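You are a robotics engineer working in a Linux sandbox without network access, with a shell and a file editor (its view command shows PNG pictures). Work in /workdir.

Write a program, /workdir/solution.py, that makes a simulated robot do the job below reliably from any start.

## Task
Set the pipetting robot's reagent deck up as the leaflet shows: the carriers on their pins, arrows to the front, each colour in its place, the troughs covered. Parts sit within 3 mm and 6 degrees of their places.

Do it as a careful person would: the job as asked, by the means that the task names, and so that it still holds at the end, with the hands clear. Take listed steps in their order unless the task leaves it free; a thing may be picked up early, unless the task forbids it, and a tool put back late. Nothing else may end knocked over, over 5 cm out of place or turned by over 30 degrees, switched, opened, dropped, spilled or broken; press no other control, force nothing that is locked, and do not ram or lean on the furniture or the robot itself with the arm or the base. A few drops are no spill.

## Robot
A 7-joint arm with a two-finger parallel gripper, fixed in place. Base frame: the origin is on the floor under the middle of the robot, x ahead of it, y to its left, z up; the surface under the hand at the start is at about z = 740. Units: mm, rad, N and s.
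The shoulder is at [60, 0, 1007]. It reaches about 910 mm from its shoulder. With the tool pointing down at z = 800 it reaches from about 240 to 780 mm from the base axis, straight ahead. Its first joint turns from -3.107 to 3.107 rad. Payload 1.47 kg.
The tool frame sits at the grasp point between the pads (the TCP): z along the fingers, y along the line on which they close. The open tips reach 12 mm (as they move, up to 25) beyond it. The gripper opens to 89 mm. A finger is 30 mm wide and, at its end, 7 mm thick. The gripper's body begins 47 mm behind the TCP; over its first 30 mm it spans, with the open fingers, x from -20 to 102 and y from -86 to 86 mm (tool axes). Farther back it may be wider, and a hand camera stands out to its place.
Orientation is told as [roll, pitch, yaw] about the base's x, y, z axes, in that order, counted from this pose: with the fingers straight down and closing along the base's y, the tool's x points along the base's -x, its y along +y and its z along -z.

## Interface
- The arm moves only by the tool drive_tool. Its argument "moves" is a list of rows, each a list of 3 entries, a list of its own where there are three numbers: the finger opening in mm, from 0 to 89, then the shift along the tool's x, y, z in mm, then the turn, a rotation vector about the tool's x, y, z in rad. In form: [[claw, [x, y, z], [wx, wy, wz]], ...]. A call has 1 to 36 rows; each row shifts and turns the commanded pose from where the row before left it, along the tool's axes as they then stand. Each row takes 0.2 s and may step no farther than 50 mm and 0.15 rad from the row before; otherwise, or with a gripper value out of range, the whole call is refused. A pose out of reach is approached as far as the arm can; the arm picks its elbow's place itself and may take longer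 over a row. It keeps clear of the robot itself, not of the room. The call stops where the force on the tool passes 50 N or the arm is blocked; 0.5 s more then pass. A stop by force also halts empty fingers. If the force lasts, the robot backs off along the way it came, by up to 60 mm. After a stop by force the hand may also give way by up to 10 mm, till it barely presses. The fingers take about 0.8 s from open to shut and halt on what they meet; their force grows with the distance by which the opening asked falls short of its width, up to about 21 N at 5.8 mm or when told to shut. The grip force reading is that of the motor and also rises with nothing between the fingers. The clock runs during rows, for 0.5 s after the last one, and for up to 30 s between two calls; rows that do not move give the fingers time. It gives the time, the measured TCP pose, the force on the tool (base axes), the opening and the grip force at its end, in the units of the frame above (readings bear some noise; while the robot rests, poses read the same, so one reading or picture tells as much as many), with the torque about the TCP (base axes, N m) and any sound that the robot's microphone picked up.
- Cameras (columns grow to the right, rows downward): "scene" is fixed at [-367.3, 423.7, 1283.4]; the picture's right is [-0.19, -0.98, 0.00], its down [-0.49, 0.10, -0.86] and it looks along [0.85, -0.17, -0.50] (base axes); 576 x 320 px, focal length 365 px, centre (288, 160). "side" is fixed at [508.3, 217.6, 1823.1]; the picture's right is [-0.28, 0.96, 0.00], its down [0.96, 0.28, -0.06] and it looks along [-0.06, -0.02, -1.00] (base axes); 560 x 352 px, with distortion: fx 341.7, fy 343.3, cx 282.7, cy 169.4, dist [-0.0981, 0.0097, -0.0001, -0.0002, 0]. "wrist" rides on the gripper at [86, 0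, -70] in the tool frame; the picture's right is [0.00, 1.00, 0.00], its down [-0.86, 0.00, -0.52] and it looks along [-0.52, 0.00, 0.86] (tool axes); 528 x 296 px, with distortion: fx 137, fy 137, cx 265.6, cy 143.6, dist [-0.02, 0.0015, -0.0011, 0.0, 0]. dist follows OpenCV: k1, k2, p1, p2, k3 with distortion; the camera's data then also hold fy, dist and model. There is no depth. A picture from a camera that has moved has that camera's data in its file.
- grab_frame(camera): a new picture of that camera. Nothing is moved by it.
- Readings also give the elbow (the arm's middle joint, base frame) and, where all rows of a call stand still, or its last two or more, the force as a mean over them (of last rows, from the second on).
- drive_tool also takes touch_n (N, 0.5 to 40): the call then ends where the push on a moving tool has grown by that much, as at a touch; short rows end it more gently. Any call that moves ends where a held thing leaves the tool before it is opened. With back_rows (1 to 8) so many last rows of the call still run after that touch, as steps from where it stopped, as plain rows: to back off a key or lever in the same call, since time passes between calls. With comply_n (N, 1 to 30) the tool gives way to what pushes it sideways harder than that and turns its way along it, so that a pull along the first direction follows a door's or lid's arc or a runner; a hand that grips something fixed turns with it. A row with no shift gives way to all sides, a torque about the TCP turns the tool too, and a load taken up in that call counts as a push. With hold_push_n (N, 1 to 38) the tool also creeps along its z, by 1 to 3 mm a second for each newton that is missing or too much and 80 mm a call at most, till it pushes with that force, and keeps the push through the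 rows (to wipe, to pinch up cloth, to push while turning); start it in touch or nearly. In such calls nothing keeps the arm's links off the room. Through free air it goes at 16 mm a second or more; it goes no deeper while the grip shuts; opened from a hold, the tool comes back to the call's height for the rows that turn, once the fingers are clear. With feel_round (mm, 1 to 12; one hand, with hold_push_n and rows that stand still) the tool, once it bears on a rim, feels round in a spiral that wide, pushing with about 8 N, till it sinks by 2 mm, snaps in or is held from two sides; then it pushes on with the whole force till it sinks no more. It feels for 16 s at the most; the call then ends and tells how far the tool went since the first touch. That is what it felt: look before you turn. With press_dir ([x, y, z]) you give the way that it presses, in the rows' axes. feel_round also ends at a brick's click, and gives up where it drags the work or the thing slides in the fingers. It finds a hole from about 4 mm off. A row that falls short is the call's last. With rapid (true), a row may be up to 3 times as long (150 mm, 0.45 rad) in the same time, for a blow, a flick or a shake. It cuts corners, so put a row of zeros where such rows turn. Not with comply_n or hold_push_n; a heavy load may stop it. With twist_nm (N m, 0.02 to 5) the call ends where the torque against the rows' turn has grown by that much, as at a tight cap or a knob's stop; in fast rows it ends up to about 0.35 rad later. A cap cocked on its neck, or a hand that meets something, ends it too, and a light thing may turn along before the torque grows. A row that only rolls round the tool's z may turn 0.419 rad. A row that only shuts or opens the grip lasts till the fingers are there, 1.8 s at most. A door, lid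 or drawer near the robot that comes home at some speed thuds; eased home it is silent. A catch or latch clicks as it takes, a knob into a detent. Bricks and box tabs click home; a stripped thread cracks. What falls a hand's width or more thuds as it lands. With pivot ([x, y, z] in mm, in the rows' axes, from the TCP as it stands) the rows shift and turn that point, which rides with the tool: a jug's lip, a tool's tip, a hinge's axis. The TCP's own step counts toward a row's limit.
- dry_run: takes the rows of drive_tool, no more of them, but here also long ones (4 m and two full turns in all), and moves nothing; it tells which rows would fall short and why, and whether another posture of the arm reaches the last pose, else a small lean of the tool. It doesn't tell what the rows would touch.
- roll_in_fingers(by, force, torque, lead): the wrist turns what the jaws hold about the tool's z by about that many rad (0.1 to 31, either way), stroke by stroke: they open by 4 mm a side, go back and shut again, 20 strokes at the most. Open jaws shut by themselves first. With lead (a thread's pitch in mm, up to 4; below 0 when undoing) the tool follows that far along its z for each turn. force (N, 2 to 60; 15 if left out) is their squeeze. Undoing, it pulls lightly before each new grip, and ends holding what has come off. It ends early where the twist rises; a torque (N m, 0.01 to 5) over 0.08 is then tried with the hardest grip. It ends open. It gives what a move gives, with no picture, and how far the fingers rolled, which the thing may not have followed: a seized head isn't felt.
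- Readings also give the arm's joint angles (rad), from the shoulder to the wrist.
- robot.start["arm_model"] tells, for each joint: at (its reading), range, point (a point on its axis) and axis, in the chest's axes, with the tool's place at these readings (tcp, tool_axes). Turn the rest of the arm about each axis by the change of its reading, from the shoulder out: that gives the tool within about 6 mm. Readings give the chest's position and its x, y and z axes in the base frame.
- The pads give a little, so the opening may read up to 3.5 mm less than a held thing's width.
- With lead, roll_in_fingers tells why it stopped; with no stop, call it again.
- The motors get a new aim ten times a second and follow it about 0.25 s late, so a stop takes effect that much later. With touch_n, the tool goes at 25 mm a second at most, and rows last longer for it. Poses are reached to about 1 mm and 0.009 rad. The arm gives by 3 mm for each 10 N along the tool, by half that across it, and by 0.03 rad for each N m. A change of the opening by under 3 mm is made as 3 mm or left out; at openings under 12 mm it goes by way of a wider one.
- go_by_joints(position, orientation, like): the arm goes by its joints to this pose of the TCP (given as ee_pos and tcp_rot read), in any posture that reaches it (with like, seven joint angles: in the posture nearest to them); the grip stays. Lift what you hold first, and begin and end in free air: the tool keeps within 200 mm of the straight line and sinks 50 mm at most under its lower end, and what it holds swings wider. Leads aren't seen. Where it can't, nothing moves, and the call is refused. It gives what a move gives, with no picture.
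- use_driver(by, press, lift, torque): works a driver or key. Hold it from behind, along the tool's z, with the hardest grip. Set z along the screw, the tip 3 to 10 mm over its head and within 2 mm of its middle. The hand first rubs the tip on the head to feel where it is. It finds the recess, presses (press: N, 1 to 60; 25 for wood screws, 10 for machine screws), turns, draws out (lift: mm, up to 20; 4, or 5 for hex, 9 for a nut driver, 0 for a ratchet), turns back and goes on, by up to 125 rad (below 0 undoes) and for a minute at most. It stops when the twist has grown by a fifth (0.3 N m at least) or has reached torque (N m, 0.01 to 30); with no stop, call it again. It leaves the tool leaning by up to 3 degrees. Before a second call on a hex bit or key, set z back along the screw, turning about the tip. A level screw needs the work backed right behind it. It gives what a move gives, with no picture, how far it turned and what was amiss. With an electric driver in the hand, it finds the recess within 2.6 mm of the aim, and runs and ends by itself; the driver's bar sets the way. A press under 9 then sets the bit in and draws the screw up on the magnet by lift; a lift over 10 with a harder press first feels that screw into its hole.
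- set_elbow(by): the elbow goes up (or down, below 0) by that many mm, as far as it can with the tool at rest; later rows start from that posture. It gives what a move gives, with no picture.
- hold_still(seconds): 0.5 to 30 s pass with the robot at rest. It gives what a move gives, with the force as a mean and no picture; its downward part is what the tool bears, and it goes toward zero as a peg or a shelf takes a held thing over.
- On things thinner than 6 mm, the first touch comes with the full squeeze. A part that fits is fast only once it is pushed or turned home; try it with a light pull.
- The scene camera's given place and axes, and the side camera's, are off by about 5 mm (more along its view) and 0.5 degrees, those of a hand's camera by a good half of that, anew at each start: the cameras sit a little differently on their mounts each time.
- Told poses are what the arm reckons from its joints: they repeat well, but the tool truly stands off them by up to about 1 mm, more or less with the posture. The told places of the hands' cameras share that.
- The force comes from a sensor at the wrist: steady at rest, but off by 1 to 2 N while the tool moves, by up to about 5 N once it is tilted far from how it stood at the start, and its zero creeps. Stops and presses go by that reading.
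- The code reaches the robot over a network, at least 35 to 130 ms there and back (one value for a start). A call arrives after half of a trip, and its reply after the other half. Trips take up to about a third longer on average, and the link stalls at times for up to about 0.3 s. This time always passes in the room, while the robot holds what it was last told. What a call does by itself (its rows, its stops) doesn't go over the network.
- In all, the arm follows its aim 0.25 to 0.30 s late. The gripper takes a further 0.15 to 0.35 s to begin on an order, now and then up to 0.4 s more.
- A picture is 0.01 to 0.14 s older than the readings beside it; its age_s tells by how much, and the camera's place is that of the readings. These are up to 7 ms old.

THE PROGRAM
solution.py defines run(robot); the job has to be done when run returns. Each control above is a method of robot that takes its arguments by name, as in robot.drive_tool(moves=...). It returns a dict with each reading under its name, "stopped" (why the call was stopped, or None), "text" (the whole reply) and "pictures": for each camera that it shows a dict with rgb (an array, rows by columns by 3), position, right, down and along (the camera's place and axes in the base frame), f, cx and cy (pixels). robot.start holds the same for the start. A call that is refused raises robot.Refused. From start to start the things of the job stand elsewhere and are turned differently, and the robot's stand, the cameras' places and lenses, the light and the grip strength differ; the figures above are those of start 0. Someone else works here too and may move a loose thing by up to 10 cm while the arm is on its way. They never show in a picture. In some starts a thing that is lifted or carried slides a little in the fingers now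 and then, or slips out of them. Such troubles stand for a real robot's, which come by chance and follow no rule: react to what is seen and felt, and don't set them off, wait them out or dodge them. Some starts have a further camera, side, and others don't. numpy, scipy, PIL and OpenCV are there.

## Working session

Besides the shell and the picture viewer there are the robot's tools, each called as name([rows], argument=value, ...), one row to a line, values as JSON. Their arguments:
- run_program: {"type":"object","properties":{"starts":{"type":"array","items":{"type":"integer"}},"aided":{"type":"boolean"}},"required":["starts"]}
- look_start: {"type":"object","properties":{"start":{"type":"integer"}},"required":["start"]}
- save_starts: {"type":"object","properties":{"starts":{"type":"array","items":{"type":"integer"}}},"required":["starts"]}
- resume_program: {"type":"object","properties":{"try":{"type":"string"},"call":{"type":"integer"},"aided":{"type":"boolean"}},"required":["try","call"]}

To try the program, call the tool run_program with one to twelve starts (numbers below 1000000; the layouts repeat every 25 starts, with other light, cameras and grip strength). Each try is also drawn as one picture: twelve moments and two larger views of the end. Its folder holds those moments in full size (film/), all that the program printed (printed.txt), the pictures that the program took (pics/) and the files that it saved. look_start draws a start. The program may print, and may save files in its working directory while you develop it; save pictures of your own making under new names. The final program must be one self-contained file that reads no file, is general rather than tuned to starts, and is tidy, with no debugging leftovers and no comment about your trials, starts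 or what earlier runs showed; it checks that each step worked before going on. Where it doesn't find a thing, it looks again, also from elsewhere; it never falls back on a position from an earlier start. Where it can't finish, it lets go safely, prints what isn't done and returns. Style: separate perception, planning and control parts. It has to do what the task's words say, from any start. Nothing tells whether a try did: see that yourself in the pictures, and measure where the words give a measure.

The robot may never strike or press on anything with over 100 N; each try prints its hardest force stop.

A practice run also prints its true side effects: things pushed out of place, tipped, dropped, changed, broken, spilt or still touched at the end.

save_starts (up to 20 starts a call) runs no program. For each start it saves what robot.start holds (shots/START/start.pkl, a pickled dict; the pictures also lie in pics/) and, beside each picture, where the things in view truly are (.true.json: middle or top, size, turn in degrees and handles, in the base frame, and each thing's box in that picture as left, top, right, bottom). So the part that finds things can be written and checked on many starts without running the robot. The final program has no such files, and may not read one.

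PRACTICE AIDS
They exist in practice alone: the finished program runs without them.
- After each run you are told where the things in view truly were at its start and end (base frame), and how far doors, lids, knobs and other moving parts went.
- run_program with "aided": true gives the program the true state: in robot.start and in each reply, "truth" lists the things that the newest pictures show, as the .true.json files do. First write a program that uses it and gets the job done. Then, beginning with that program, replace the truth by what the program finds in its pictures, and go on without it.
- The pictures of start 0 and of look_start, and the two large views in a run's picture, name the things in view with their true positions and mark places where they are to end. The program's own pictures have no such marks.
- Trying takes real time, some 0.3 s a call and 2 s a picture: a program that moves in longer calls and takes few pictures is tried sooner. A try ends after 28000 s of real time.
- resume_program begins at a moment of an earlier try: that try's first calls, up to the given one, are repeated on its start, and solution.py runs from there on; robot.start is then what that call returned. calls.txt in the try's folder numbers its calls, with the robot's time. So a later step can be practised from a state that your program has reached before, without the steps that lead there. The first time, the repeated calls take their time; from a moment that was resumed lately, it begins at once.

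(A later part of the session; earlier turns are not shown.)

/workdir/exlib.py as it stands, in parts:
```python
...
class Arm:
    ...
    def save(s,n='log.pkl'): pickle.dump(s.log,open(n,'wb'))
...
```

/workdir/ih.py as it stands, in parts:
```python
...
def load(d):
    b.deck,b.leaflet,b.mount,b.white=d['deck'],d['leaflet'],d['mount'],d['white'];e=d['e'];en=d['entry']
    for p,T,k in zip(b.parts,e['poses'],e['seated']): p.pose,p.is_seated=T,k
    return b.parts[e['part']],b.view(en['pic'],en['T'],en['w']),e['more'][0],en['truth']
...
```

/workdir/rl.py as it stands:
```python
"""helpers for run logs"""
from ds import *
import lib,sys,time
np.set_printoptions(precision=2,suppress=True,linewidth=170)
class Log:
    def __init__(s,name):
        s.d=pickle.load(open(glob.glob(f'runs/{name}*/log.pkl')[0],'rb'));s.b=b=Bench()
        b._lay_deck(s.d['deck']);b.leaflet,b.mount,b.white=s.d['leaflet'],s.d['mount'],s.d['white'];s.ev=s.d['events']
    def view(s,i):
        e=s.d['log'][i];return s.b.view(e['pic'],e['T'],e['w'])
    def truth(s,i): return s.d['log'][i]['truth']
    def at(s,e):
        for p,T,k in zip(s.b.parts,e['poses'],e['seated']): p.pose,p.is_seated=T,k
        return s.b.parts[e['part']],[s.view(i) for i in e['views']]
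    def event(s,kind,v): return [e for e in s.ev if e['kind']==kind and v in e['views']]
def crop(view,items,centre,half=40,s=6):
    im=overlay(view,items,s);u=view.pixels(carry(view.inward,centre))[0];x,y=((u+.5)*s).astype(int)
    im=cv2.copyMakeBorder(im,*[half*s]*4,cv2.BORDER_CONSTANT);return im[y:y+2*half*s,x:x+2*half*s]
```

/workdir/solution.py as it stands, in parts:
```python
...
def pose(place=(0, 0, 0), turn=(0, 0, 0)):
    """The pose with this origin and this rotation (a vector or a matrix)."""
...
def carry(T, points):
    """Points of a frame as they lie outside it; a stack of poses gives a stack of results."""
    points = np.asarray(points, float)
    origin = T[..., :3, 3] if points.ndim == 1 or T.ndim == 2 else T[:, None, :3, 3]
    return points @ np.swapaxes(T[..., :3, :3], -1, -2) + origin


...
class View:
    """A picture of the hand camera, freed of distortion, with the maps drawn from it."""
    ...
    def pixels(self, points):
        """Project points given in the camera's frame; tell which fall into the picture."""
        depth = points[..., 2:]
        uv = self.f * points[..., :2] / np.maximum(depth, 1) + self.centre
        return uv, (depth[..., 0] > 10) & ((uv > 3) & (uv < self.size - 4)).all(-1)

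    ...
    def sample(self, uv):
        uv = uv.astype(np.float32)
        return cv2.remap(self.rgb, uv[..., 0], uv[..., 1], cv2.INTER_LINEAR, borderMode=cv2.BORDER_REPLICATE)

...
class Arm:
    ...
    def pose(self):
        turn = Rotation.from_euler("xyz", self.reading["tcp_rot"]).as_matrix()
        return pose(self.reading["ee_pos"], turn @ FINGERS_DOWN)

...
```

run_program(starts=[10000,10001,10002,10003,10004,10005])

```text
start 10000: the program ran to its end; ended at 867 s after 356 calls; force stops 0; side effects: none; picture: runs/026_start10000/film.png
truly, at the start (base frame, mm): deck plate middle [421.0, 251.0, 761.0], turned -45.0 degrees; trough carrier middle [163.0, 509.0, 758.0], turned -45.0 degrees; vial carrier middle [236.0, 438.0, 758.0], turned -45.0 degrees; tip carrier middle [281.0, 391.0, 758.0], turned -45.0 degrees; reagent trough middle [583.0, 169.0, 768.0], turned -135.0 degrees; trough lid middle [643.0, -76.0, 759.0], turned 128.0 degrees; reagent trough middle [636.0, 134.0, 768.0], turned -45.0 degrees; trough lid middle [520.0, 95.0, 759.0], turned 40.0 degrees; dye vial middle [695.0, -22.0, 777.0], turned -32.0 degrees; dye vial middle [772.0, 217.0, 769.0], turned -48.0 degrees; dye vial middle [364.0, 110.0, 777.0], turned 63.0 degrees; dye vial middle [774.0, 13.0, 769.0], turned 172.0 degrees; pipette tip rack middle [733.0, 57.0, 771.0], turned 120.0 degrees; used tip cup middle [780.0, 130.0, 767.0], turned -152.0 degrees; deck kit board middle [410.0, 240.0, 752.0], turned -45.0 degrees; draining peg middle [722.0, -211.0, 793.0], turned -45.0 degrees
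truly, at the end (base frame, mm): deck plate middle [421.0, 251.0, 761.0], turned -45.0 degrees; trough carrier middle [363.0, 309.0, 773.0], turned -45.0 degrees; vial carrier middle [421.0, 251.0, 773.0], turned -45.0 degrees; tip carrier middle [479.0, 193.0, 773.0], turned -45.0 degrees; reagent trough middle [338.0, 285.0, 788.0], turned -45.0 degrees; trough lid middle [338.0, 285.0, 812.0], turned 135.0 degrees; reagent trough middle [388.0, 335.0, 788.0], turned -45.0 degrees; trough lid middle [388.0, 335.0, 812.0], turned 135.0 degrees; dye vial middle [383.0, 214.0, 797.0], turned -36.0 degrees; dye vial middle [408.0, 239.0, 797.0], turned 85.0 degrees; dye vial middle [434.0, 264.0, 797.0], turned 95.0 degrees; dye vial middle [459.0, 290.0, 797.0], turned -106.0 degrees; pipette tip rack middle [455.0, 170.0, 791.0], turned 135.0 degrees; used tip cup middle [507.0, 221.0, 795.0], turned -161.0 degrees; deck kit board middle [410.0, 240.0, 752.0], turned -45.0 degrees; deck leaflet middle [638.0, 428.0, 873.0], turned -44.0 degrees
The deck is set up.

start 10001: the program ran to its end; ended at 1084 s after 408 calls; force stops 0; side effects: none; picture: runs/026_start10001/film.png
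truly, at the start (base frame, mm): deck plate middle [475.0, 380.0, 761.0], turned -90.0 degrees; trough carrier middle [458.0, 761.0, 758.0], turned 87.0 degrees; vial carrier middle [475.0, 667.0, 758.0], turned -90.0 degrees; tip carrier middle [475.0, 578.0, 758.0], turned -90.0 degrees; reagent trough middle [531.0, 192.0, 768.0], turned 167.0 degrees; trough lid middle [642.0, 0.0, 751.0], turned -168.0 degrees; reagent trough middle [544.0, 88.0, 768.0], turned -12.0 degrees; trough lid middle [417.0, 138.0, 759.0], turned -146.0 degrees; dye vial middle [336.0, 206.0, 777.0], turned -37.0 degrees; dye vial middle [297.0, 273.0, 769.0], turned -6.0 degrees; dye vial middle [455.0, -59.0, 749.0], turned 177.0 degrees; dye vial middle [314.0, 21.0, 769.0], turned 164.0 degrees; pipette tip rack middle [697.0, 98.0, 763.0], turned -17.0 degrees; used tip cup middle [304.0, 105.0, 767.0], turned -128.0 degrees; draining peg middle [409.0, -160.0, 793.0], turned -90.0 degrees; draining peg middle [361.0, -160.0, 793.0], turned -90.0 degrees
truly, at the end (base frame, mm): deck plate middle [475.0, 380.0, 761.0], turned -90.0 degrees; trough carrier middle [475.0, 462.0, 773.0], turned -90.0 degrees; vial carrier middle [474.0, 380.0, 773.0], turned -90.0 degrees; tip carrier middle [475.0, 299.0, 773.0], turned -90.0 degrees; reagent trough middle [440.0, 463.0, 788.0], turned 90.0 degrees; trough lid middle [440.0, 463.0, 812.0], turned 90.0 degrees; reagent trough middle [510.0, 463.0, 788.0], turned -90.0 degrees; trough lid middle [511.0, 463.0, 812.0], turned -90.0 degrees; dye vial middle [420.0, 381.0, 797.0], turned -36.0 degrees; dye vial middle [457.0, 380.0, 797.0], turned -48.0 degrees; dye vial middle [492.0, 381.0, 797.0], turned 11.0 degrees; dye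 vial middle [528.0, 380.0, 797.0], turned 150.0 degrees; pipette tip rack middle [442.0, 299.0, 791.0], turned 90.0 degrees; used tip cup middle [516.0, 298.0, 795.0], turned -124.0 degrees; deck kit board middle [460.0, 380.0, 752.0], turned -90.0 degrees; deck leaflet middle [754.0, 398.0, 873.0], turned -85.0 degrees
The deck is set up.

start 10002: the program ran to its end; ended at 974 s after 431 calls; force stops 0; side effects: none; picture: runs/026_start10002/film.png
truly, at the start (base frame, mm): deck plate middle [421.0, 322.0, 761.0], turned -45.0 degrees; trough carrier middle [180.0, 631.0, 758.0], turned -56.0 degrees; vial carrier middle [226.0, 523.0, 758.0], turned -31.0 degrees; tip carrier middle [281.0, 462.0, 758.0], turned -45.0 degrees; reagent trough middle [598.0, 268.0, 768.0], turned -69.0 degrees; trough lid middle [528.0, 182.0, 759.0], turned -45.0 degrees; reagent trough middle [636.0, 205.0, 768.0], turned -45.0 degrees; trough lid middle [590.0, 146.0, 759.0], turned -112.0 degrees; dye vial middle [540.0, 101.0, 777.0], turned 95.0 degrees; dye vial middle [370.0, 146.0, 769.0], turned 76.0 degrees; dye vial middle [705.0, 40.0, 777.0], turned 53.0 degrees; dye vial middle [532.0, 6.0, 777.0], turned 138.0 degrees; pipette tip rack middle [758.0, 183.0, 768.0], turned 1.0 degrees; used tip cup middle [692.0, 134.0, 775.0], turned -58.0 degrees; deck kit board middle [410.0, 311.0, 752.0], turned -45.0 degrees; deck leaflet middle [648.0, 499.0, 873.0], turned -47.0 degrees
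truly, at the end (base frame, mm): deck plate middle [421.0, 322.0, 761.0], turned -45.0 degrees; trough carrier middle [363.0, 380.0, 773.0], turned -45.0 degrees; vial carrier middle [421.0, 322.0, 773.0], turned -45.0 degrees; tip carrier middle [478.0, 264.0, 773.0], turned -45.0 degrees; reagent trough middle [339.0, 355.0, 788.0], turned -45.0 degrees; trough lid middle [389.0, 405.0, 812.0], turned -45.0 degrees; reagent trough middle [388.0, 405.0, 788.0], turned -45.0 degrees; trough lid middle [339.0, 356.0, 812.0], turned -45.0 degrees; dye vial middle [384.0, 284.0, 797.0], turned 126.0 degrees; dye vial middle [409.0, 309.0, 797.0], turned 103.0 degrees; dye vial middle [434.0, 335.0, 797.0], turned 98.0 degrees; dye vial middle [460.0, 360.0, 797.0], turned -175.0 degrees; pipette tip rack middle [455.0, 240.0, 791.0], turned -45.0 degrees; used tip cup middle [507.0, 292.0, 795.0], turned -34.0 degrees; deck kit board middle [410.0, 311.0, 752.0], turned -45.0 degrees; deck leaflet middle [648.0, 499.0, 873.0], turned -47.0 degrees
tip carrier: it slipped out of the fingers
vial carrier: it slipped out of the fingers
vial carrier: it slipped out of the fingers
used tip cup: it slipped out of the fingers
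The deck is set up.

start 10003: the program ran to its end; ended at 879 s after 385 calls; force stops 0; side effects: none; picture: runs/026_start10003/film.png
truly, at the start (base frame, mm): deck plate middle [409.0, 384.0, 761.0], turned -46.0 degrees; trough carrier middle [157.0, 647.0, 758.0], turned -46.0 degrees; vial carrier middle [211.0, 591.0, 758.0], turned -46.0 degrees; tip carrier middle [272.0, 527.0, 758.0], turned -46.0 degrees; reagent trough middle [581.0, 306.0, 768.0], turned -46.0 degrees; trough lid middle [709.0, 104.0, 759.0], turned -18.0 degrees; reagent trough middle [623.0, 263.0, 768.0], turned -46.0 degrees; trough lid middle [753.0, 168.0, 759.0], turned 29.0 degrees; dye vial middle [340.0, 254.0, 777.0], turned 88.0 degrees; dye vial middle [747.0, 298.0, 769.0], turned 143.0 degrees; dye vial middle [537.0, 202.0, 777.0], turned -72.0 degrees; dye vial middle [392.0, 220.0, 777.0], turned -88.0 degrees; pipette tip rack middle [643.0, 54.0, 771.0], turned 129.0 degrees; used tip cup middle [603.0, 187.0, 775.0], turned -40.0 degrees; deck kit board middle [399.0, 373.0, 752.0], turned -46.0 degrees; deck leaflet middle [593.0, 575.0, 873.0], turned -44.0 degrees
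truly, at the end (base frame, mm): deck plate middle [409.0, 384.0, 761.0], turned -46.0 degrees; trough carrier middle [353.0, 443.0, 773.0], turned -46.0 degrees; vial carrier middle [410.0, 384.0, 773.0], turned -46.0 degrees; tip carrier middle [466.0, 325.0, 773.0], turned -46.0 degrees; reagent trough middle [328.0, 419.0, 788.0], turned -46.0 degrees; trough lid middle [380.0, 467.0, 812.0], turned -46.0 degrees; reagent trough middle [379.0, 467.0, 788.0], turned -46.0 degrees; trough lid middle [328.0, 419.0, 812.0], turned 134.0 degrees; dye vial middle [371.0, 347.0, 797.0], turned 140.0 degrees; dye vial middle [398.0, 372.0, 797.0], turned 169.0 degrees; dye vial middle [423.0, 396.0, 797.0], turned -37.0 degrees; dye vial middle [449.0, 422.0, 797.0], turned -92.0 degrees; pipette tip rack middle [443.0, 302.0, 791.0], turned 134.0 degrees; used tip cup middle [496.0, 353.0, 795.0], turned -12.0 degrees; deck kit board middle [399.0, 373.0, 752.0], turned -46.0 degrees; deck leaflet middle [593.0, 575.0, 873.0], turned -44.0 degrees
trough carrier: it slipped out of the fingers
brown trough: it slipped out of the fingers
The deck is set up.

start 10004: the program ran to its end; ended at 830 s after 353 calls; force stops 0; side effects: none; picture: runs/026_start10004/film.png
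truly, at the start (base frame, mm): deck plate middle [456.0, 286.0, 761.0], turned -45.0 degrees; trough carrier middle [189.0, 558.0, 758.0], turned 122.0 degrees; vial carrier middle [253.0, 489.0, 758.0], turned -45.0 degrees; tip carrier middle [316.0, 426.0, 758.0], turned -45.0 degrees; reagent trough middle [634.0, 233.0, 768.0], turned 142.0 degrees; trough lid middle [655.0, 71.0, 759.0], turned -42.0 degrees; reagent trough middle [672.0, 170.0, 768.0], turned -45.0 degrees; trough lid middle [529.0, -18.0, 757.0], turned 142.0 degrees; dye vial middle [814.0, 268.0, 769.0], turned -113.0 degrees; dye vial middle [640.0, 118.0, 777.0], turned 7.0 degrees; dye vial middle [397.0, 100.0, 769.0], turned 70.0 degrees; dye vial middle [742.0, 220.0, 769.0], turned -158.0 degrees; pipette tip rack middle [735.0, 106.0, 771.0], turned -45.0 degrees; used tip cup middle [638.0, -85.0, 775.0], turned 65.0 degrees
truly, at the end (base frame, mm): deck plate middle [456.0, 286.0, 761.0], turned -45.0 degrees; trough carrier middle [398.0, 345.0, 773.0], turned -45.0 degrees; vial carrier middle [456.0, 287.0, 773.0], turned -45.0 degrees; tip carrier middle [515.0, 228.0, 773.0], turned -45.0 degrees; reagent trough middle [373.0, 320.0, 788.0], turned -45.0 degrees; trough lid middle [374.0, 321.0, 812.0], turned -45.0 degrees; reagent trough middle [424.0, 370.0, 788.0], turned -45.0 degrees; trough lid middle [424.0, 369.0, 812.0], turned 135.0 degrees; dye vial middle [419.0, 249.0, 797.0], turned -80.0 degrees; dye vial middle [444.0, 274.0, 797.0], turned 48.0 degrees; dye vial middle [469.0, 299.0, 797.0], turned 102.0 degrees; dye vial middle [495.0, 325.0, 797.0], turned -148.0 degrees; pipette tip rack middle [491.0, 204.0, 791.0], turned -45.0 degrees; used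 tip cup middle [543.0, 256.0, 795.0], turned 105.0 degrees; deck kit board middle [446.0, 276.0, 752.0], turned -45.0 degrees; deck leaflet middle [639.0, 467.0, 873.0], turned -47.0 degrees
The deck is set up.

start 10005: the program ran to its end; ended at 923 s after 385 calls; force stops 0; side effects: none; picture: runs/026_start10005/film.png
truly, at the start (base frame, mm): deck plate middle [375.0, 380.0, 761.0], turned -90.0 degrees; trough carrier middle [375.0, 745.0, 758.0], turned -90.0 degrees; vial carrier middle [375.0, 667.0, 758.0], turned -90.0 degrees; tip carrier middle [375.0, 578.0, 758.0], turned -90.0 degrees; reagent trough middle [460.0, 203.0, 768.0], turned -84.0 degrees; trough lid middle [451.0, -26.0, 759.0], turned -104.0 degrees; reagent trough middle [445.0, 145.0, 768.0], turned -90.0 degrees; trough lid middle [315.0, 23.0, 759.0], turned 83.0 degrees; dye vial middle [358.0, 221.0, 777.0], turned 29.0 degrees; dye vial middle [212.0, 363.0, 769.0], turned 173.0 degrees; dye vial middle [389.0, 0.0, 777.0], turned 139.0 degrees; dye vial middle [195.0, 161.0, 769.0], turned 110.0 degrees; pipette tip rack middle [562.0, 93.0, 763.0], turned -139.0 degrees; used tip cup middle [340.0, 81.0, 775.0], turned -156.0 degrees; deck kit board middle [360.0, 380.0, 752.0], turned -90.0 degrees
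truly, at the end (base frame, mm): deck plate middle [375.0, 380.0, 761.0], turned -90.0 degrees; trough carrier middle [375.0, 462.0, 773.0], turned -90.0 degrees; vial carrier middle [375.0, 380.0, 773.0], turned -90.0 degrees; tip carrier middle [375.0, 298.0, 773.0], turned -90.0 degrees; reagent trough middle [341.0, 463.0, 788.0], turned -90.0 degrees; trough lid middle [341.0, 463.0, 812.0], turned -90.0 degrees; reagent trough middle [411.0, 462.0, 788.0], turned -90.0 degrees; trough lid middle [411.0, 462.0, 812.0], turned 90.0 degrees; dye vial middle [322.0, 381.0, 797.0], turned 21.0 degrees; dye vial middle [358.0, 380.0, 797.0], turned 100.0 degrees; dye vial middle [393.0, 380.0, 797.0], turned 148.0 degrees; dye vial middle [430.0, 381.0, 797.0], turned 88.0 degrees; pipette tip rack middle [342.0, 298.0, 791.0], turned 90.0 degrees; used tip cup middle [416.0, 298.0, 795.0], turned -124.0 degrees; deck kit board middle [360.0, 380.0, 752.0], turned -90.0 degrees; deck leaflet middle [633.0, 376.0, 873.0], turned -87.0 degrees
tip carrier: it slipped out of the fingers
trough carrier: it slipped out of the fingers
trough carrier: it slipped out of the fingers
The deck is set up.
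```

View /workdir/runs/026_start10002/film.png

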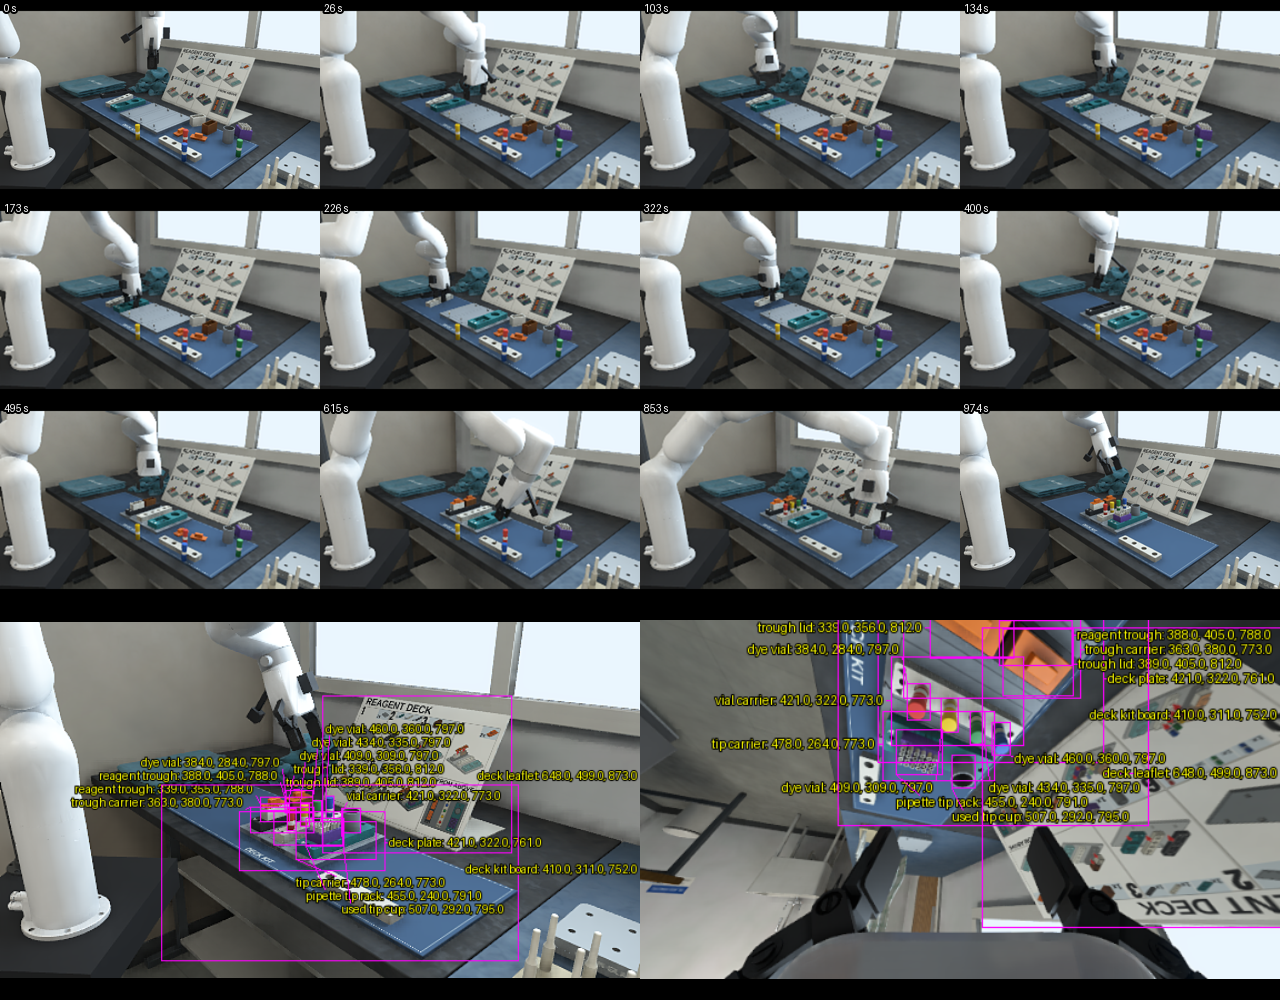

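```bash
cd /workdir && ls runs/026_start10002 runs/026_start10002/film; ls runs/026_start10002/pics | tail -5
```

```text
runs/026_start10002:
calls.txt
film
film.png
pics
printed.txt
solution.py

runs/026_start10002/film:
00_0s.png
01_26s.png
02_103s.png
03_134s.png
04_173s.png
05_226s.png
06_322s.png
07_400s.png
08_495s.png
09_615s.png
10_853s.png
11_974s.png
474_wrist.png
476_wrist.json
476_wrist.png
478_wrist.json
478_wrist.png
```

```bash
cd /workdir && cat lf2.py; ls -la v | grep -i "lf\|leaf"
```

```text
from rl import *
import glob
out=[]
for name in ['013_start202','013_start209','013_start223','012_start200']:
    L=Log(name);b=L.b
    U,W=np.meshgrid(np.arange(-210,210,.55),np.arange(297,0,-.55))
    P=carry(b.leaflet@pose((0,0,2),X*np.radians(62)),np.stack([U,W,0*U],-1).reshape(-1,3)).reshape(*U.shape,3)
    acc=np.zeros(P.shape);ws=np.zeros(U.shape)
    for i in range(len(L.d['log'])):
        v=L.view(i);q=carry(v.inward,P.reshape(-1,3));uv,ok=v.pixels(q)
        if ok.mean()<.1: continue
        uv=uv.reshape(*U.shape,2);ok=ok.reshape(U.shape);c=np.clip(uv,0,v.size-1).astype(int);ok&=v.is_open[c[...,1],c[...,0]]
        a=abs(np.gradient(uv[...,0],axis=1)*np.gradient(uv[...,1],axis=0)-np.gradient(uv[...,0],axis=0)*np.gradient(uv[...,1],axis=1))
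        w=ok*np.minimum(a,2)**4;acc+=w[...,None]*v.sample(uv);ws+=w
    im=acc/(ws[...,None]+1e-20);out.append(np.clip(im[...,::-1]*230/np.percentile(im,90),0,255).astype(np.uint8))
cv2.imwrite('v/a.png',mosaic(out,2))
```

run_program(starts=[10006,10009,10017,10021,10023,10012])

```text
start 10006: the program ran to its end; ended at 918 s after 359 calls; force stops 0; side effects: none; picture: runs/027_start10006/film.png
truly, at the start (base frame, mm): deck plate middle [425.0, 330.0, 761.0], turned -90.0 degrees; trough carrier middle [425.0, 695.0, 758.0], turned -90.0 degrees; vial carrier middle [425.0, 617.0, 758.0], turned -90.0 degrees; tip carrier middle [459.0, 542.0, 758.0], turned 98.0 degrees; reagent trough middle [495.0, 155.0, 768.0], turned -90.0 degrees; trough lid middle [469.0, -78.0, 759.0], turned -130.0 degrees; reagent trough middle [500.0, 43.0, 768.0], turned 3.0 degrees; trough lid middle [263.0, 156.0, 752.0], turned 180.0 degrees; dye vial middle [296.0, -26.0, 777.0], turned -56.0 degrees; dye vial middle [553.0, 116.0, 769.0], turned -109.0 degrees; dye vial middle [344.0, -47.0, 777.0], turned 152.0 degrees; dye vial middle [251.0, -63.0, 769.0], turned -61.0 degrees; pipette tip rack middle [703.0, 45.0, 763.0], turned -83.0 degrees; used tip cup middle [359.0, 137.0, 775.0], turned -24.0 degrees; deck kit board middle [410.0, 330.0, 752.0], turned -90.0 degrees
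truly, at the end (base frame, mm): deck plate middle [425.0, 330.0, 761.0], turned -90.0 degrees; trough carrier middle [425.0, 413.0, 773.0], turned -90.0 degrees; vial carrier middle [425.0, 331.0, 773.0], turned -90.0 degrees; tip carrier middle [425.0, 249.0, 773.0], turned -90.0 degrees; reagent trough middle [390.0, 413.0, 788.0], turned -90.0 degrees; trough lid middle [391.0, 413.0, 812.0], turned 90.0 degrees; reagent trough middle [460.0, 413.0, 788.0], turned -90.0 degrees; trough lid middle [460.0, 413.0, 812.0], turned 90.0 degrees; dye vial middle [371.0, 330.0, 797.0], turned -26.0 degrees; dye vial middle [408.0, 330.0, 797.0], turned -71.0 degrees; dye vial middle [444.0, 331.0, 797.0], turned 158.0 degrees; dye vial middle [480.0, 331.0, 797.0], turned -17.0 degrees; pipette tip rack middle [392.0, 249.0, 791.0], turned 90.0 degrees; used tip cup middle [466.0, 249.0, 795.0], turned -23.0 degrees; deck kit board middle [410.0, 330.0, 752.0], turned -90.0 degrees; deck leaflet middle [694.0, 321.0, 873.0], turned -85.0 degrees
The deck is set up.

start 10009: the program ran to its end; ended at 880 s after 369 calls; force stops 0; side effects: none; picture: runs/027_start10009/film.png
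truly, at the start (base frame, mm): deck plate middle [491.0, 251.0, 761.0], turned -45.0 degrees; trough carrier middle [248.0, 532.0, 758.0], turned -52.0 degrees; vial carrier middle [289.0, 454.0, 758.0], turned -45.0 degrees; tip carrier middle [368.0, 425.0, 758.0], turned -53.0 degrees; reagent trough middle [665.0, 177.0, 768.0], turned -45.0 degrees; trough lid middle [496.0, 16.0, 755.0], turned 53.0 degrees; reagent trough middle [707.0, 134.0, 768.0], turned -45.0 degrees; trough lid middle [664.0, -5.0, 759.0], turned 55.0 degrees; dye vial middle [706.0, -110.0, 777.0], turned 67.0 degrees; dye vial middle [801.0, 152.0, 769.0], turned -171.0 degrees; dye vial middle [646.0, -97.0, 777.0], turned 9.0 degrees; dye vial middle [557.0, -25.0, 777.0], turned -140.0 degrees; pipette tip rack middle [759.0, 98.0, 771.0], turned -108.0 degrees; used tip cup middle [793.0, 6.0, 775.0], turned -116.0 degrees; deck kit board middle [481.0, 240.0, 752.0], turned -45.0 degrees; deck leaflet middle [681.0, 449.0, 873.0], turned -42.0 degrees
truly, at the end (base frame, mm): deck plate middle [491.0, 251.0, 761.0], turned -45.0 degrees; trough carrier middle [434.0, 309.0, 773.0], turned -45.0 degrees; vial carrier middle [492.0, 251.0, 773.0], turned -45.0 degrees; tip carrier middle [550.0, 193.0, 773.0], turned -45.0 degrees; reagent trough middle [410.0, 285.0, 788.0], turned -45.0 degrees; trough lid middle [459.0, 333.0, 812.0], turned 135.0 degrees; reagent trough middle [459.0, 333.0, 788.0], turned -45.0 degrees; trough lid middle [410.0, 285.0, 812.0], turned 135.0 degrees; dye vial middle [454.0, 212.0, 797.0], turned 107.0 degrees; dye vial middle [480.0, 238.0, 797.0], turned -114.0 degrees; dye vial middle [505.0, 263.0, 797.0], turned 71.0 degrees; dye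 vial middle [530.0, 289.0, 797.0], turned -94.0 degrees; pipette tip rack middle [526.0, 169.0, 791.0], turned -45.0 degrees; used tip cup middle [579.0, 221.0, 795.0], turned -106.0 degrees; deck kit board middle [481.0, 240.0, 752.0], turned -45.0 degrees; deck leaflet middle [681.0, 449.0, 873.0], turned -42.0 degrees
The deck is set up.

start 10017: the program ran to its end; ended at 952 s after 382 calls; force stops 0; side effects: none; picture: runs/027_start10017/film.png
truly, at the start (base frame, mm): deck plate middle [421.0, 392.0, 761.0], turned -45.0 degrees; trough carrier middle [111.0, 710.0, 750.0], turned -52.0 degrees; vial carrier middle [243.0, 632.0, 758.0], turned 125.0 degrees; tip carrier middle [281.0, 532.0, 758.0], turned -45.0 degrees; reagent trough middle [594.0, 318.0, 768.0], turned -45.0 degrees; trough lid middle [724.0, 198.0, 759.0], turned -10.0 degrees; reagent trough middle [669.0, 245.0, 768.0], turned -19.0 degrees; trough lid middle [665.0, 115.0, 759.0], turned -177.0 degrees; dye vial middle [234.0, 331.0, 769.0], turned -155.0 degrees; dye vial middle [470.0, 222.0, 777.0], turned 176.0 degrees; dye vial middle [569.0, 206.0, 777.0], turned -99.0 degrees; dye vial middle [363.0, 226.0, 769.0], turned 136.0 degrees; pipette tip rack middle [811.0, 364.0, 763.0], turned 24.0 degrees; used tip cup middle [492.0, 80.0, 771.0], turned -119.0 degrees; deck kit board middle [410.0, 382.0, 752.0], turned -45.0 degrees
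truly, at the end (base frame, mm): deck plate middle [421.0, 392.0, 761.0], turned -45.0 degrees; trough carrier middle [363.0, 451.0, 773.0], turned -45.0 degrees; vial carrier middle [421.0, 393.0, 773.0], turned -45.0 degrees; tip carrier middle [479.0, 335.0, 773.0], turned -45.0 degrees; reagent trough middle [338.0, 427.0, 788.0], turned -45.0 degrees; trough lid middle [338.0, 427.0, 812.0], turned -45.0 degrees; reagent trough middle [388.0, 476.0, 788.0], turned -45.0 degrees; trough lid middle [388.0, 476.0, 812.0], turned 135.0 degrees; dye vial middle [383.0, 355.0, 797.0], turned -176.0 degrees; dye vial middle [409.0, 380.0, 797.0], turned -101.0 degrees; dye vial middle [435.0, 405.0, 797.0], turned -82.0 degrees; dye vial middle [460.0, 430.0, 797.0], turned 144.0 degrees; pipette tip rack middle [455.0, 311.0, 791.0], turned -45.0 degrees; used tip cup middle [508.0, 363.0, 795.0], turned -53.0 degrees; deck kit board middle [410.0, 382.0, 752.0], turned -45.0 degrees; deck leaflet middle [616.0, 596.0, 873.0], turned -31.0 degrees
trough carrier: the fingers met something
The deck is set up.

start 10021: the program ran to its end; ended at 933 s after 387 calls; force stops 0; side effects: none; picture: runs/027_start10021/film.png
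truly, at the start (base frame, mm): deck plate middle [425.0, -120.0, 761.0], turned -90.0 degrees; trough carrier middle [463.0, 272.0, 758.0], turned 116.0 degrees; vial carrier middle [425.0, 167.0, 758.0], turned -90.0 degrees; tip carrier middle [425.0, 78.0, 758.0], turned -90.0 degrees; reagent trough middle [495.0, -295.0, 768.0], turned -90.0 degrees; trough lid middle [370.0, -385.0, 759.0], turned 75.0 degrees; reagent trough middle [495.0, -355.0, 768.0], turned -90.0 degrees; trough lid middle [563.0, -420.0, 755.0], turned 160.0 degrees; dye vial middle [409.0, -337.0, 777.0], turned -115.0 degrees; dye vial middle [266.0, -478.0, 769.0], turned 29.0 degrees; dye vial middle [404.0, -559.0, 749.0], turned 180.0 degrees; dye vial middle [252.0, -239.0, 769.0], turned -162.0 degrees; pipette tip rack middle [516.0, -503.0, 771.0], turned -84.0 degrees; used tip cup middle [398.0, -481.0, 775.0], turned -165.0 degrees; draining peg middle [311.0, -660.0, 793.0], turned -90.0 degrees; draining peg middle [359.0, -660.0, 793.0], turned -90.0 degrees
truly, at the end (base frame, mm): deck plate middle [425.0, -120.0, 761.0], turned -90.0 degrees; trough carrier middle [425.0, -38.0, 773.0], turned -90.0 degrees; vial carrier middle [425.0, -120.0, 773.0], turned -90.0 degrees; tip carrier middle [425.0, -202.0, 773.0], turned -90.0 degrees; reagent trough middle [391.0, -39.0, 788.0], turned -90.0 degrees; trough lid middle [461.0, -38.0, 812.0], turned 90.0 degrees; reagent trough middle [461.0, -39.0, 788.0], turned -90.0 degrees; trough lid middle [391.0, -39.0, 812.0], turned -90.0 degrees; dye vial middle [371.0, -120.0, 797.0], turned -79.0 degrees; dye vial middle [407.0, -120.0, 797.0], turned -4.0 degrees; dye vial middle [443.0, -120.0, 797.0], turned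 37.0 degrees; dye vial middle [479.0, -120.0, 797.0], turned -142.0 degrees; pipette tip rack middle [391.0, -203.0, 791.0], turned -90.0 degrees; used tip cup middle [466.0, -203.0, 795.0], turned -135.0 degrees; deck kit board middle [410.0, -120.0, 752.0], turned -90.0 degrees; deck leaflet middle [697.0, -129.0, 873.0], turned -93.0 degrees
The deck is set up.

start 10023: the program ran to its end; ended at 895 s after 352 calls; force stops 0; side effects: none; picture: runs/027_start10023/film.png
truly, at the start (base frame, mm): deck plate middle [425.0, 230.0, 761.0], turned -90.0 degrees; trough carrier middle [471.0, 636.0, 758.0], turned 92.0 degrees; vial carrier middle [425.0, 517.0, 758.0], turned -90.0 degrees; tip carrier middle [425.0, 428.0, 758.0], turned -90.0 degrees; reagent trough middle [490.0, 77.0, 768.0], turned 94.0 degrees; trough lid middle [377.0, -178.0, 759.0], turned -119.0 degrees; reagent trough middle [495.0, -5.0, 768.0], turned -90.0 degrees; trough lid middle [402.0, -5.0, 759.0], turned -90.0 degrees; dye vial middle [250.0, -52.0, 769.0], turned -34.0 degrees; dye vial middle [245.0, 336.0, 769.0], turned 93.0 degrees; dye vial middle [281.0, -173.0, 777.0], turned -110.0 degrees; dye vial middle [250.0, 132.0, 769.0], turned 34.0 degrees; pipette tip rack middle [686.0, -56.0, 763.0], turned 37.0 degrees; used tip cup middle [257.0, 69.0, 771.0], turned -35.0 degrees; deck kit board middle [410.0, 230.0, 752.0], turned -90.0 degrees
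truly, at the end (base frame, mm): deck plate middle [425.0, 230.0, 761.0], turned -90.0 degrees; trough carrier middle [425.0, 312.0, 773.0], turned -90.0 degrees; vial carrier middle [425.0, 230.0, 773.0], turned -90.0 degrees; tip carrier middle [425.0, 148.0, 773.0], turned -90.0 degrees; reagent trough middle [390.0, 312.0, 788.0], turned 90.0 degrees; trough lid middle [390.0, 312.0, 812.0], turned -90.0 degrees; reagent trough middle [460.0, 312.0, 788.0], turned -89.0 degrees; trough lid middle [460.0, 312.0, 812.0], turned -89.0 degrees; dye vial middle [372.0, 230.0, 797.0], turned -5.0 degrees; dye vial middle [408.0, 231.0, 797.0], turned 30.0 degrees; dye vial middle [444.0, 230.0, 797.0], turned -100.0 degrees; dye vial middle [479.0, 231.0, 797.0], turned 48.0 degrees; pipette tip rack middle [391.0, 148.0, 791.0], turned -90.0 degrees; used tip cup middle [466.0, 149.0, 795.0], turned -12.0 degrees; deck kit board middle [410.0, 230.0, 752.0], turned -90.0 degrees; deck leaflet middle [691.0, 218.0, 873.0], turned -81.0 degrees
The deck is set up.

start 10012: the program ran to its end; ended at 892 s after 355 calls; force stops 0; side effects: none; picture: runs/027_start10012/film.png
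truly, at the start (base frame, mm): deck plate middle [491.0, 322.0, 761.0], turned -45.0 degrees; trough carrier middle [230.0, 613.0, 758.0], turned 129.0 degrees; vial carrier middle [289.0, 525.0, 758.0], turned -45.0 degrees; tip carrier middle [351.0, 462.0, 758.0], turned -45.0 degrees; reagent trough middle [665.0, 247.0, 768.0], turned -45.0 degrees; trough lid middle [384.0, 208.0, 758.0], turned 135.0 degrees; reagent trough middle [723.0, 189.0, 768.0], turned 114.0 degrees; trough lid middle [703.0, 79.0, 759.0], turned -166.0 degrees; dye vial middle [844.0, 110.0, 777.0], turned -28.0 degrees; dye vial middle [489.0, 122.0, 777.0], turned -166.0 degrees; dye vial middle [795.0, 59.0, 777.0], turned 43.0 degrees; dye vial middle [614.0, -54.0, 769.0], turned 113.0 degrees; pipette tip rack middle [831.0, 186.0, 768.0], turned -6.0 degrees; used tip cup middle [756.0, -21.0, 771.0], turned -10.0 degrees; deck kit board middle [481.0, 311.0, 752.0], turned -45.0 degrees; draining peg middle [793.0, -141.0, 793.0], turned -45.0 degrees
truly, at the end (base frame, mm): deck plate middle [491.0, 322.0, 761.0], turned -45.0 degrees; trough carrier middle [434.0, 380.0, 773.0], turned -45.0 degrees; vial carrier middle [492.0, 322.0, 773.0], turned -45.0 degrees; tip carrier middle [550.0, 264.0, 773.0], turned -45.0 degrees; reagent trough middle [410.0, 355.0, 788.0], turned -45.0 degrees; trough lid middle [460.0, 405.0, 812.0], turned 135.0 degrees; reagent trough middle [459.0, 405.0, 788.0], turned 135.0 degrees; trough lid middle [410.0, 356.0, 812.0], turned -45.0 degrees; dye vial middle [454.0, 284.0, 797.0], turned -19.0 degrees; dye vial middle [480.0, 309.0, 797.0], turned -134.0 degrees; dye vial middle [505.0, 335.0, 797.0], turned 79.0 degrees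; dye vial middle [531.0, 360.0, 797.0], turned 164.0 degrees; pipette tip rack middle [526.0, 241.0, 791.0], turned 135.0 degrees; used tip cup middle [578.0, 292.0, 795.0], turned 20.0 degrees; deck kit board middle [481.0, 311.0, 752.0], turned -45.0 degrees; deck leaflet middle [686.0, 532.0, 873.0], turned -55.0 degrees
The deck is set up.
```

```bash
cd /workdir && cat > lf3.py <<'E'
import glob, json, numpy as np, cv2
from PIL import Image
import solution as S
runs={'026_start10000':((638,428),-44,(421,251),-45),'026_start10001':((754,398),-85,(475,380),-90),'026_start10003':((593,575),-44,(409,384),-46),'027_start10006':((694,321),-85,(425,330),-90),'027_start10021':((697,-129),-93,(425,-120),-90),'027_start10017':((616,596),-31,(421,392),-45)}
def view(f):
    j=json.load(open(f));j['rgb']=np.array(Image.open(f[:-4]+'png').convert('RGB'));return S.View(j,np.eye(4),89)
out=[]
for name,(lc,lt,dc,dt) in runs.items():
    fs=sorted(glob.glob(f'runs/{name}/pics/*_wrist.json'));vs=[view(f) for f in fs]
    U,W=np.meshgrid(np.arange(-210,210,.6),np.arange(148,-148,-.6))
    T=S.pose((*lc,873),S.Z*np.radians(lt))@S.pose((0,-27,0),S.X*np.radians(62))
    P=S.carry(T,np.stack([U,W,0*U],-1).reshape(-1,3));acc=np.zeros(U.shape+(3,));ws=np.zeros(U.shape)
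    for v in vs[:30]:
        uv,ok=v.pixels(S.carry(v.inward,P))
        if ok.mean()<.1: continue
        uv=uv.reshape(*U.shape,2);ok=ok.reshape(U.shape)&(uv[...,1]<190)
        a=abs(np.gradient(uv[...,0],axis=1)*np.gradient(uv[...,1],axis=0)-np.gradient(uv[...,0],axis=0)*np.gradient(uv[...,1],axis=1))
        w=ok*np.minimum(a,2)**8;acc+=w[...,None]*v.sample(uv);ws+=w
    im=acc/(ws[...,None]+1e-30);im=np.clip(im*230/np.percentile(im,90),0,255)
    U,W=np.meshgrid(np.linspace(-150,150,im.shape[0]),np.linspace(150,-150,im.shape[0]))
    P=S.carry(S.pose((*dc,795),S.Z*np.radians(dt)),np.stack([U,W,0*U],-1).reshape(-1,3));v=vs[-2]
    d=v.sample(v.pixels(S.carry(v.inward,P))[0].reshape(*U.shape,2));d=np.clip(d*230/np.percentile(d,97),0,255)
    out.append(np.hstack([im,d]).astype(np.uint8))
Image.fromarray(np.vstack([np.hstack(out[i:i+2]) for i in (0,2,4)])).resize((1790,1110)).save('v/leaf_final.png')
E
OMP_NUM_THREADS=1 python3 lf3.py; grep -l "deck leaflet" shots/17/pics/*.true.json shots/17/*.json 2>/dev/null | head -2
```

```text
(no output)
```

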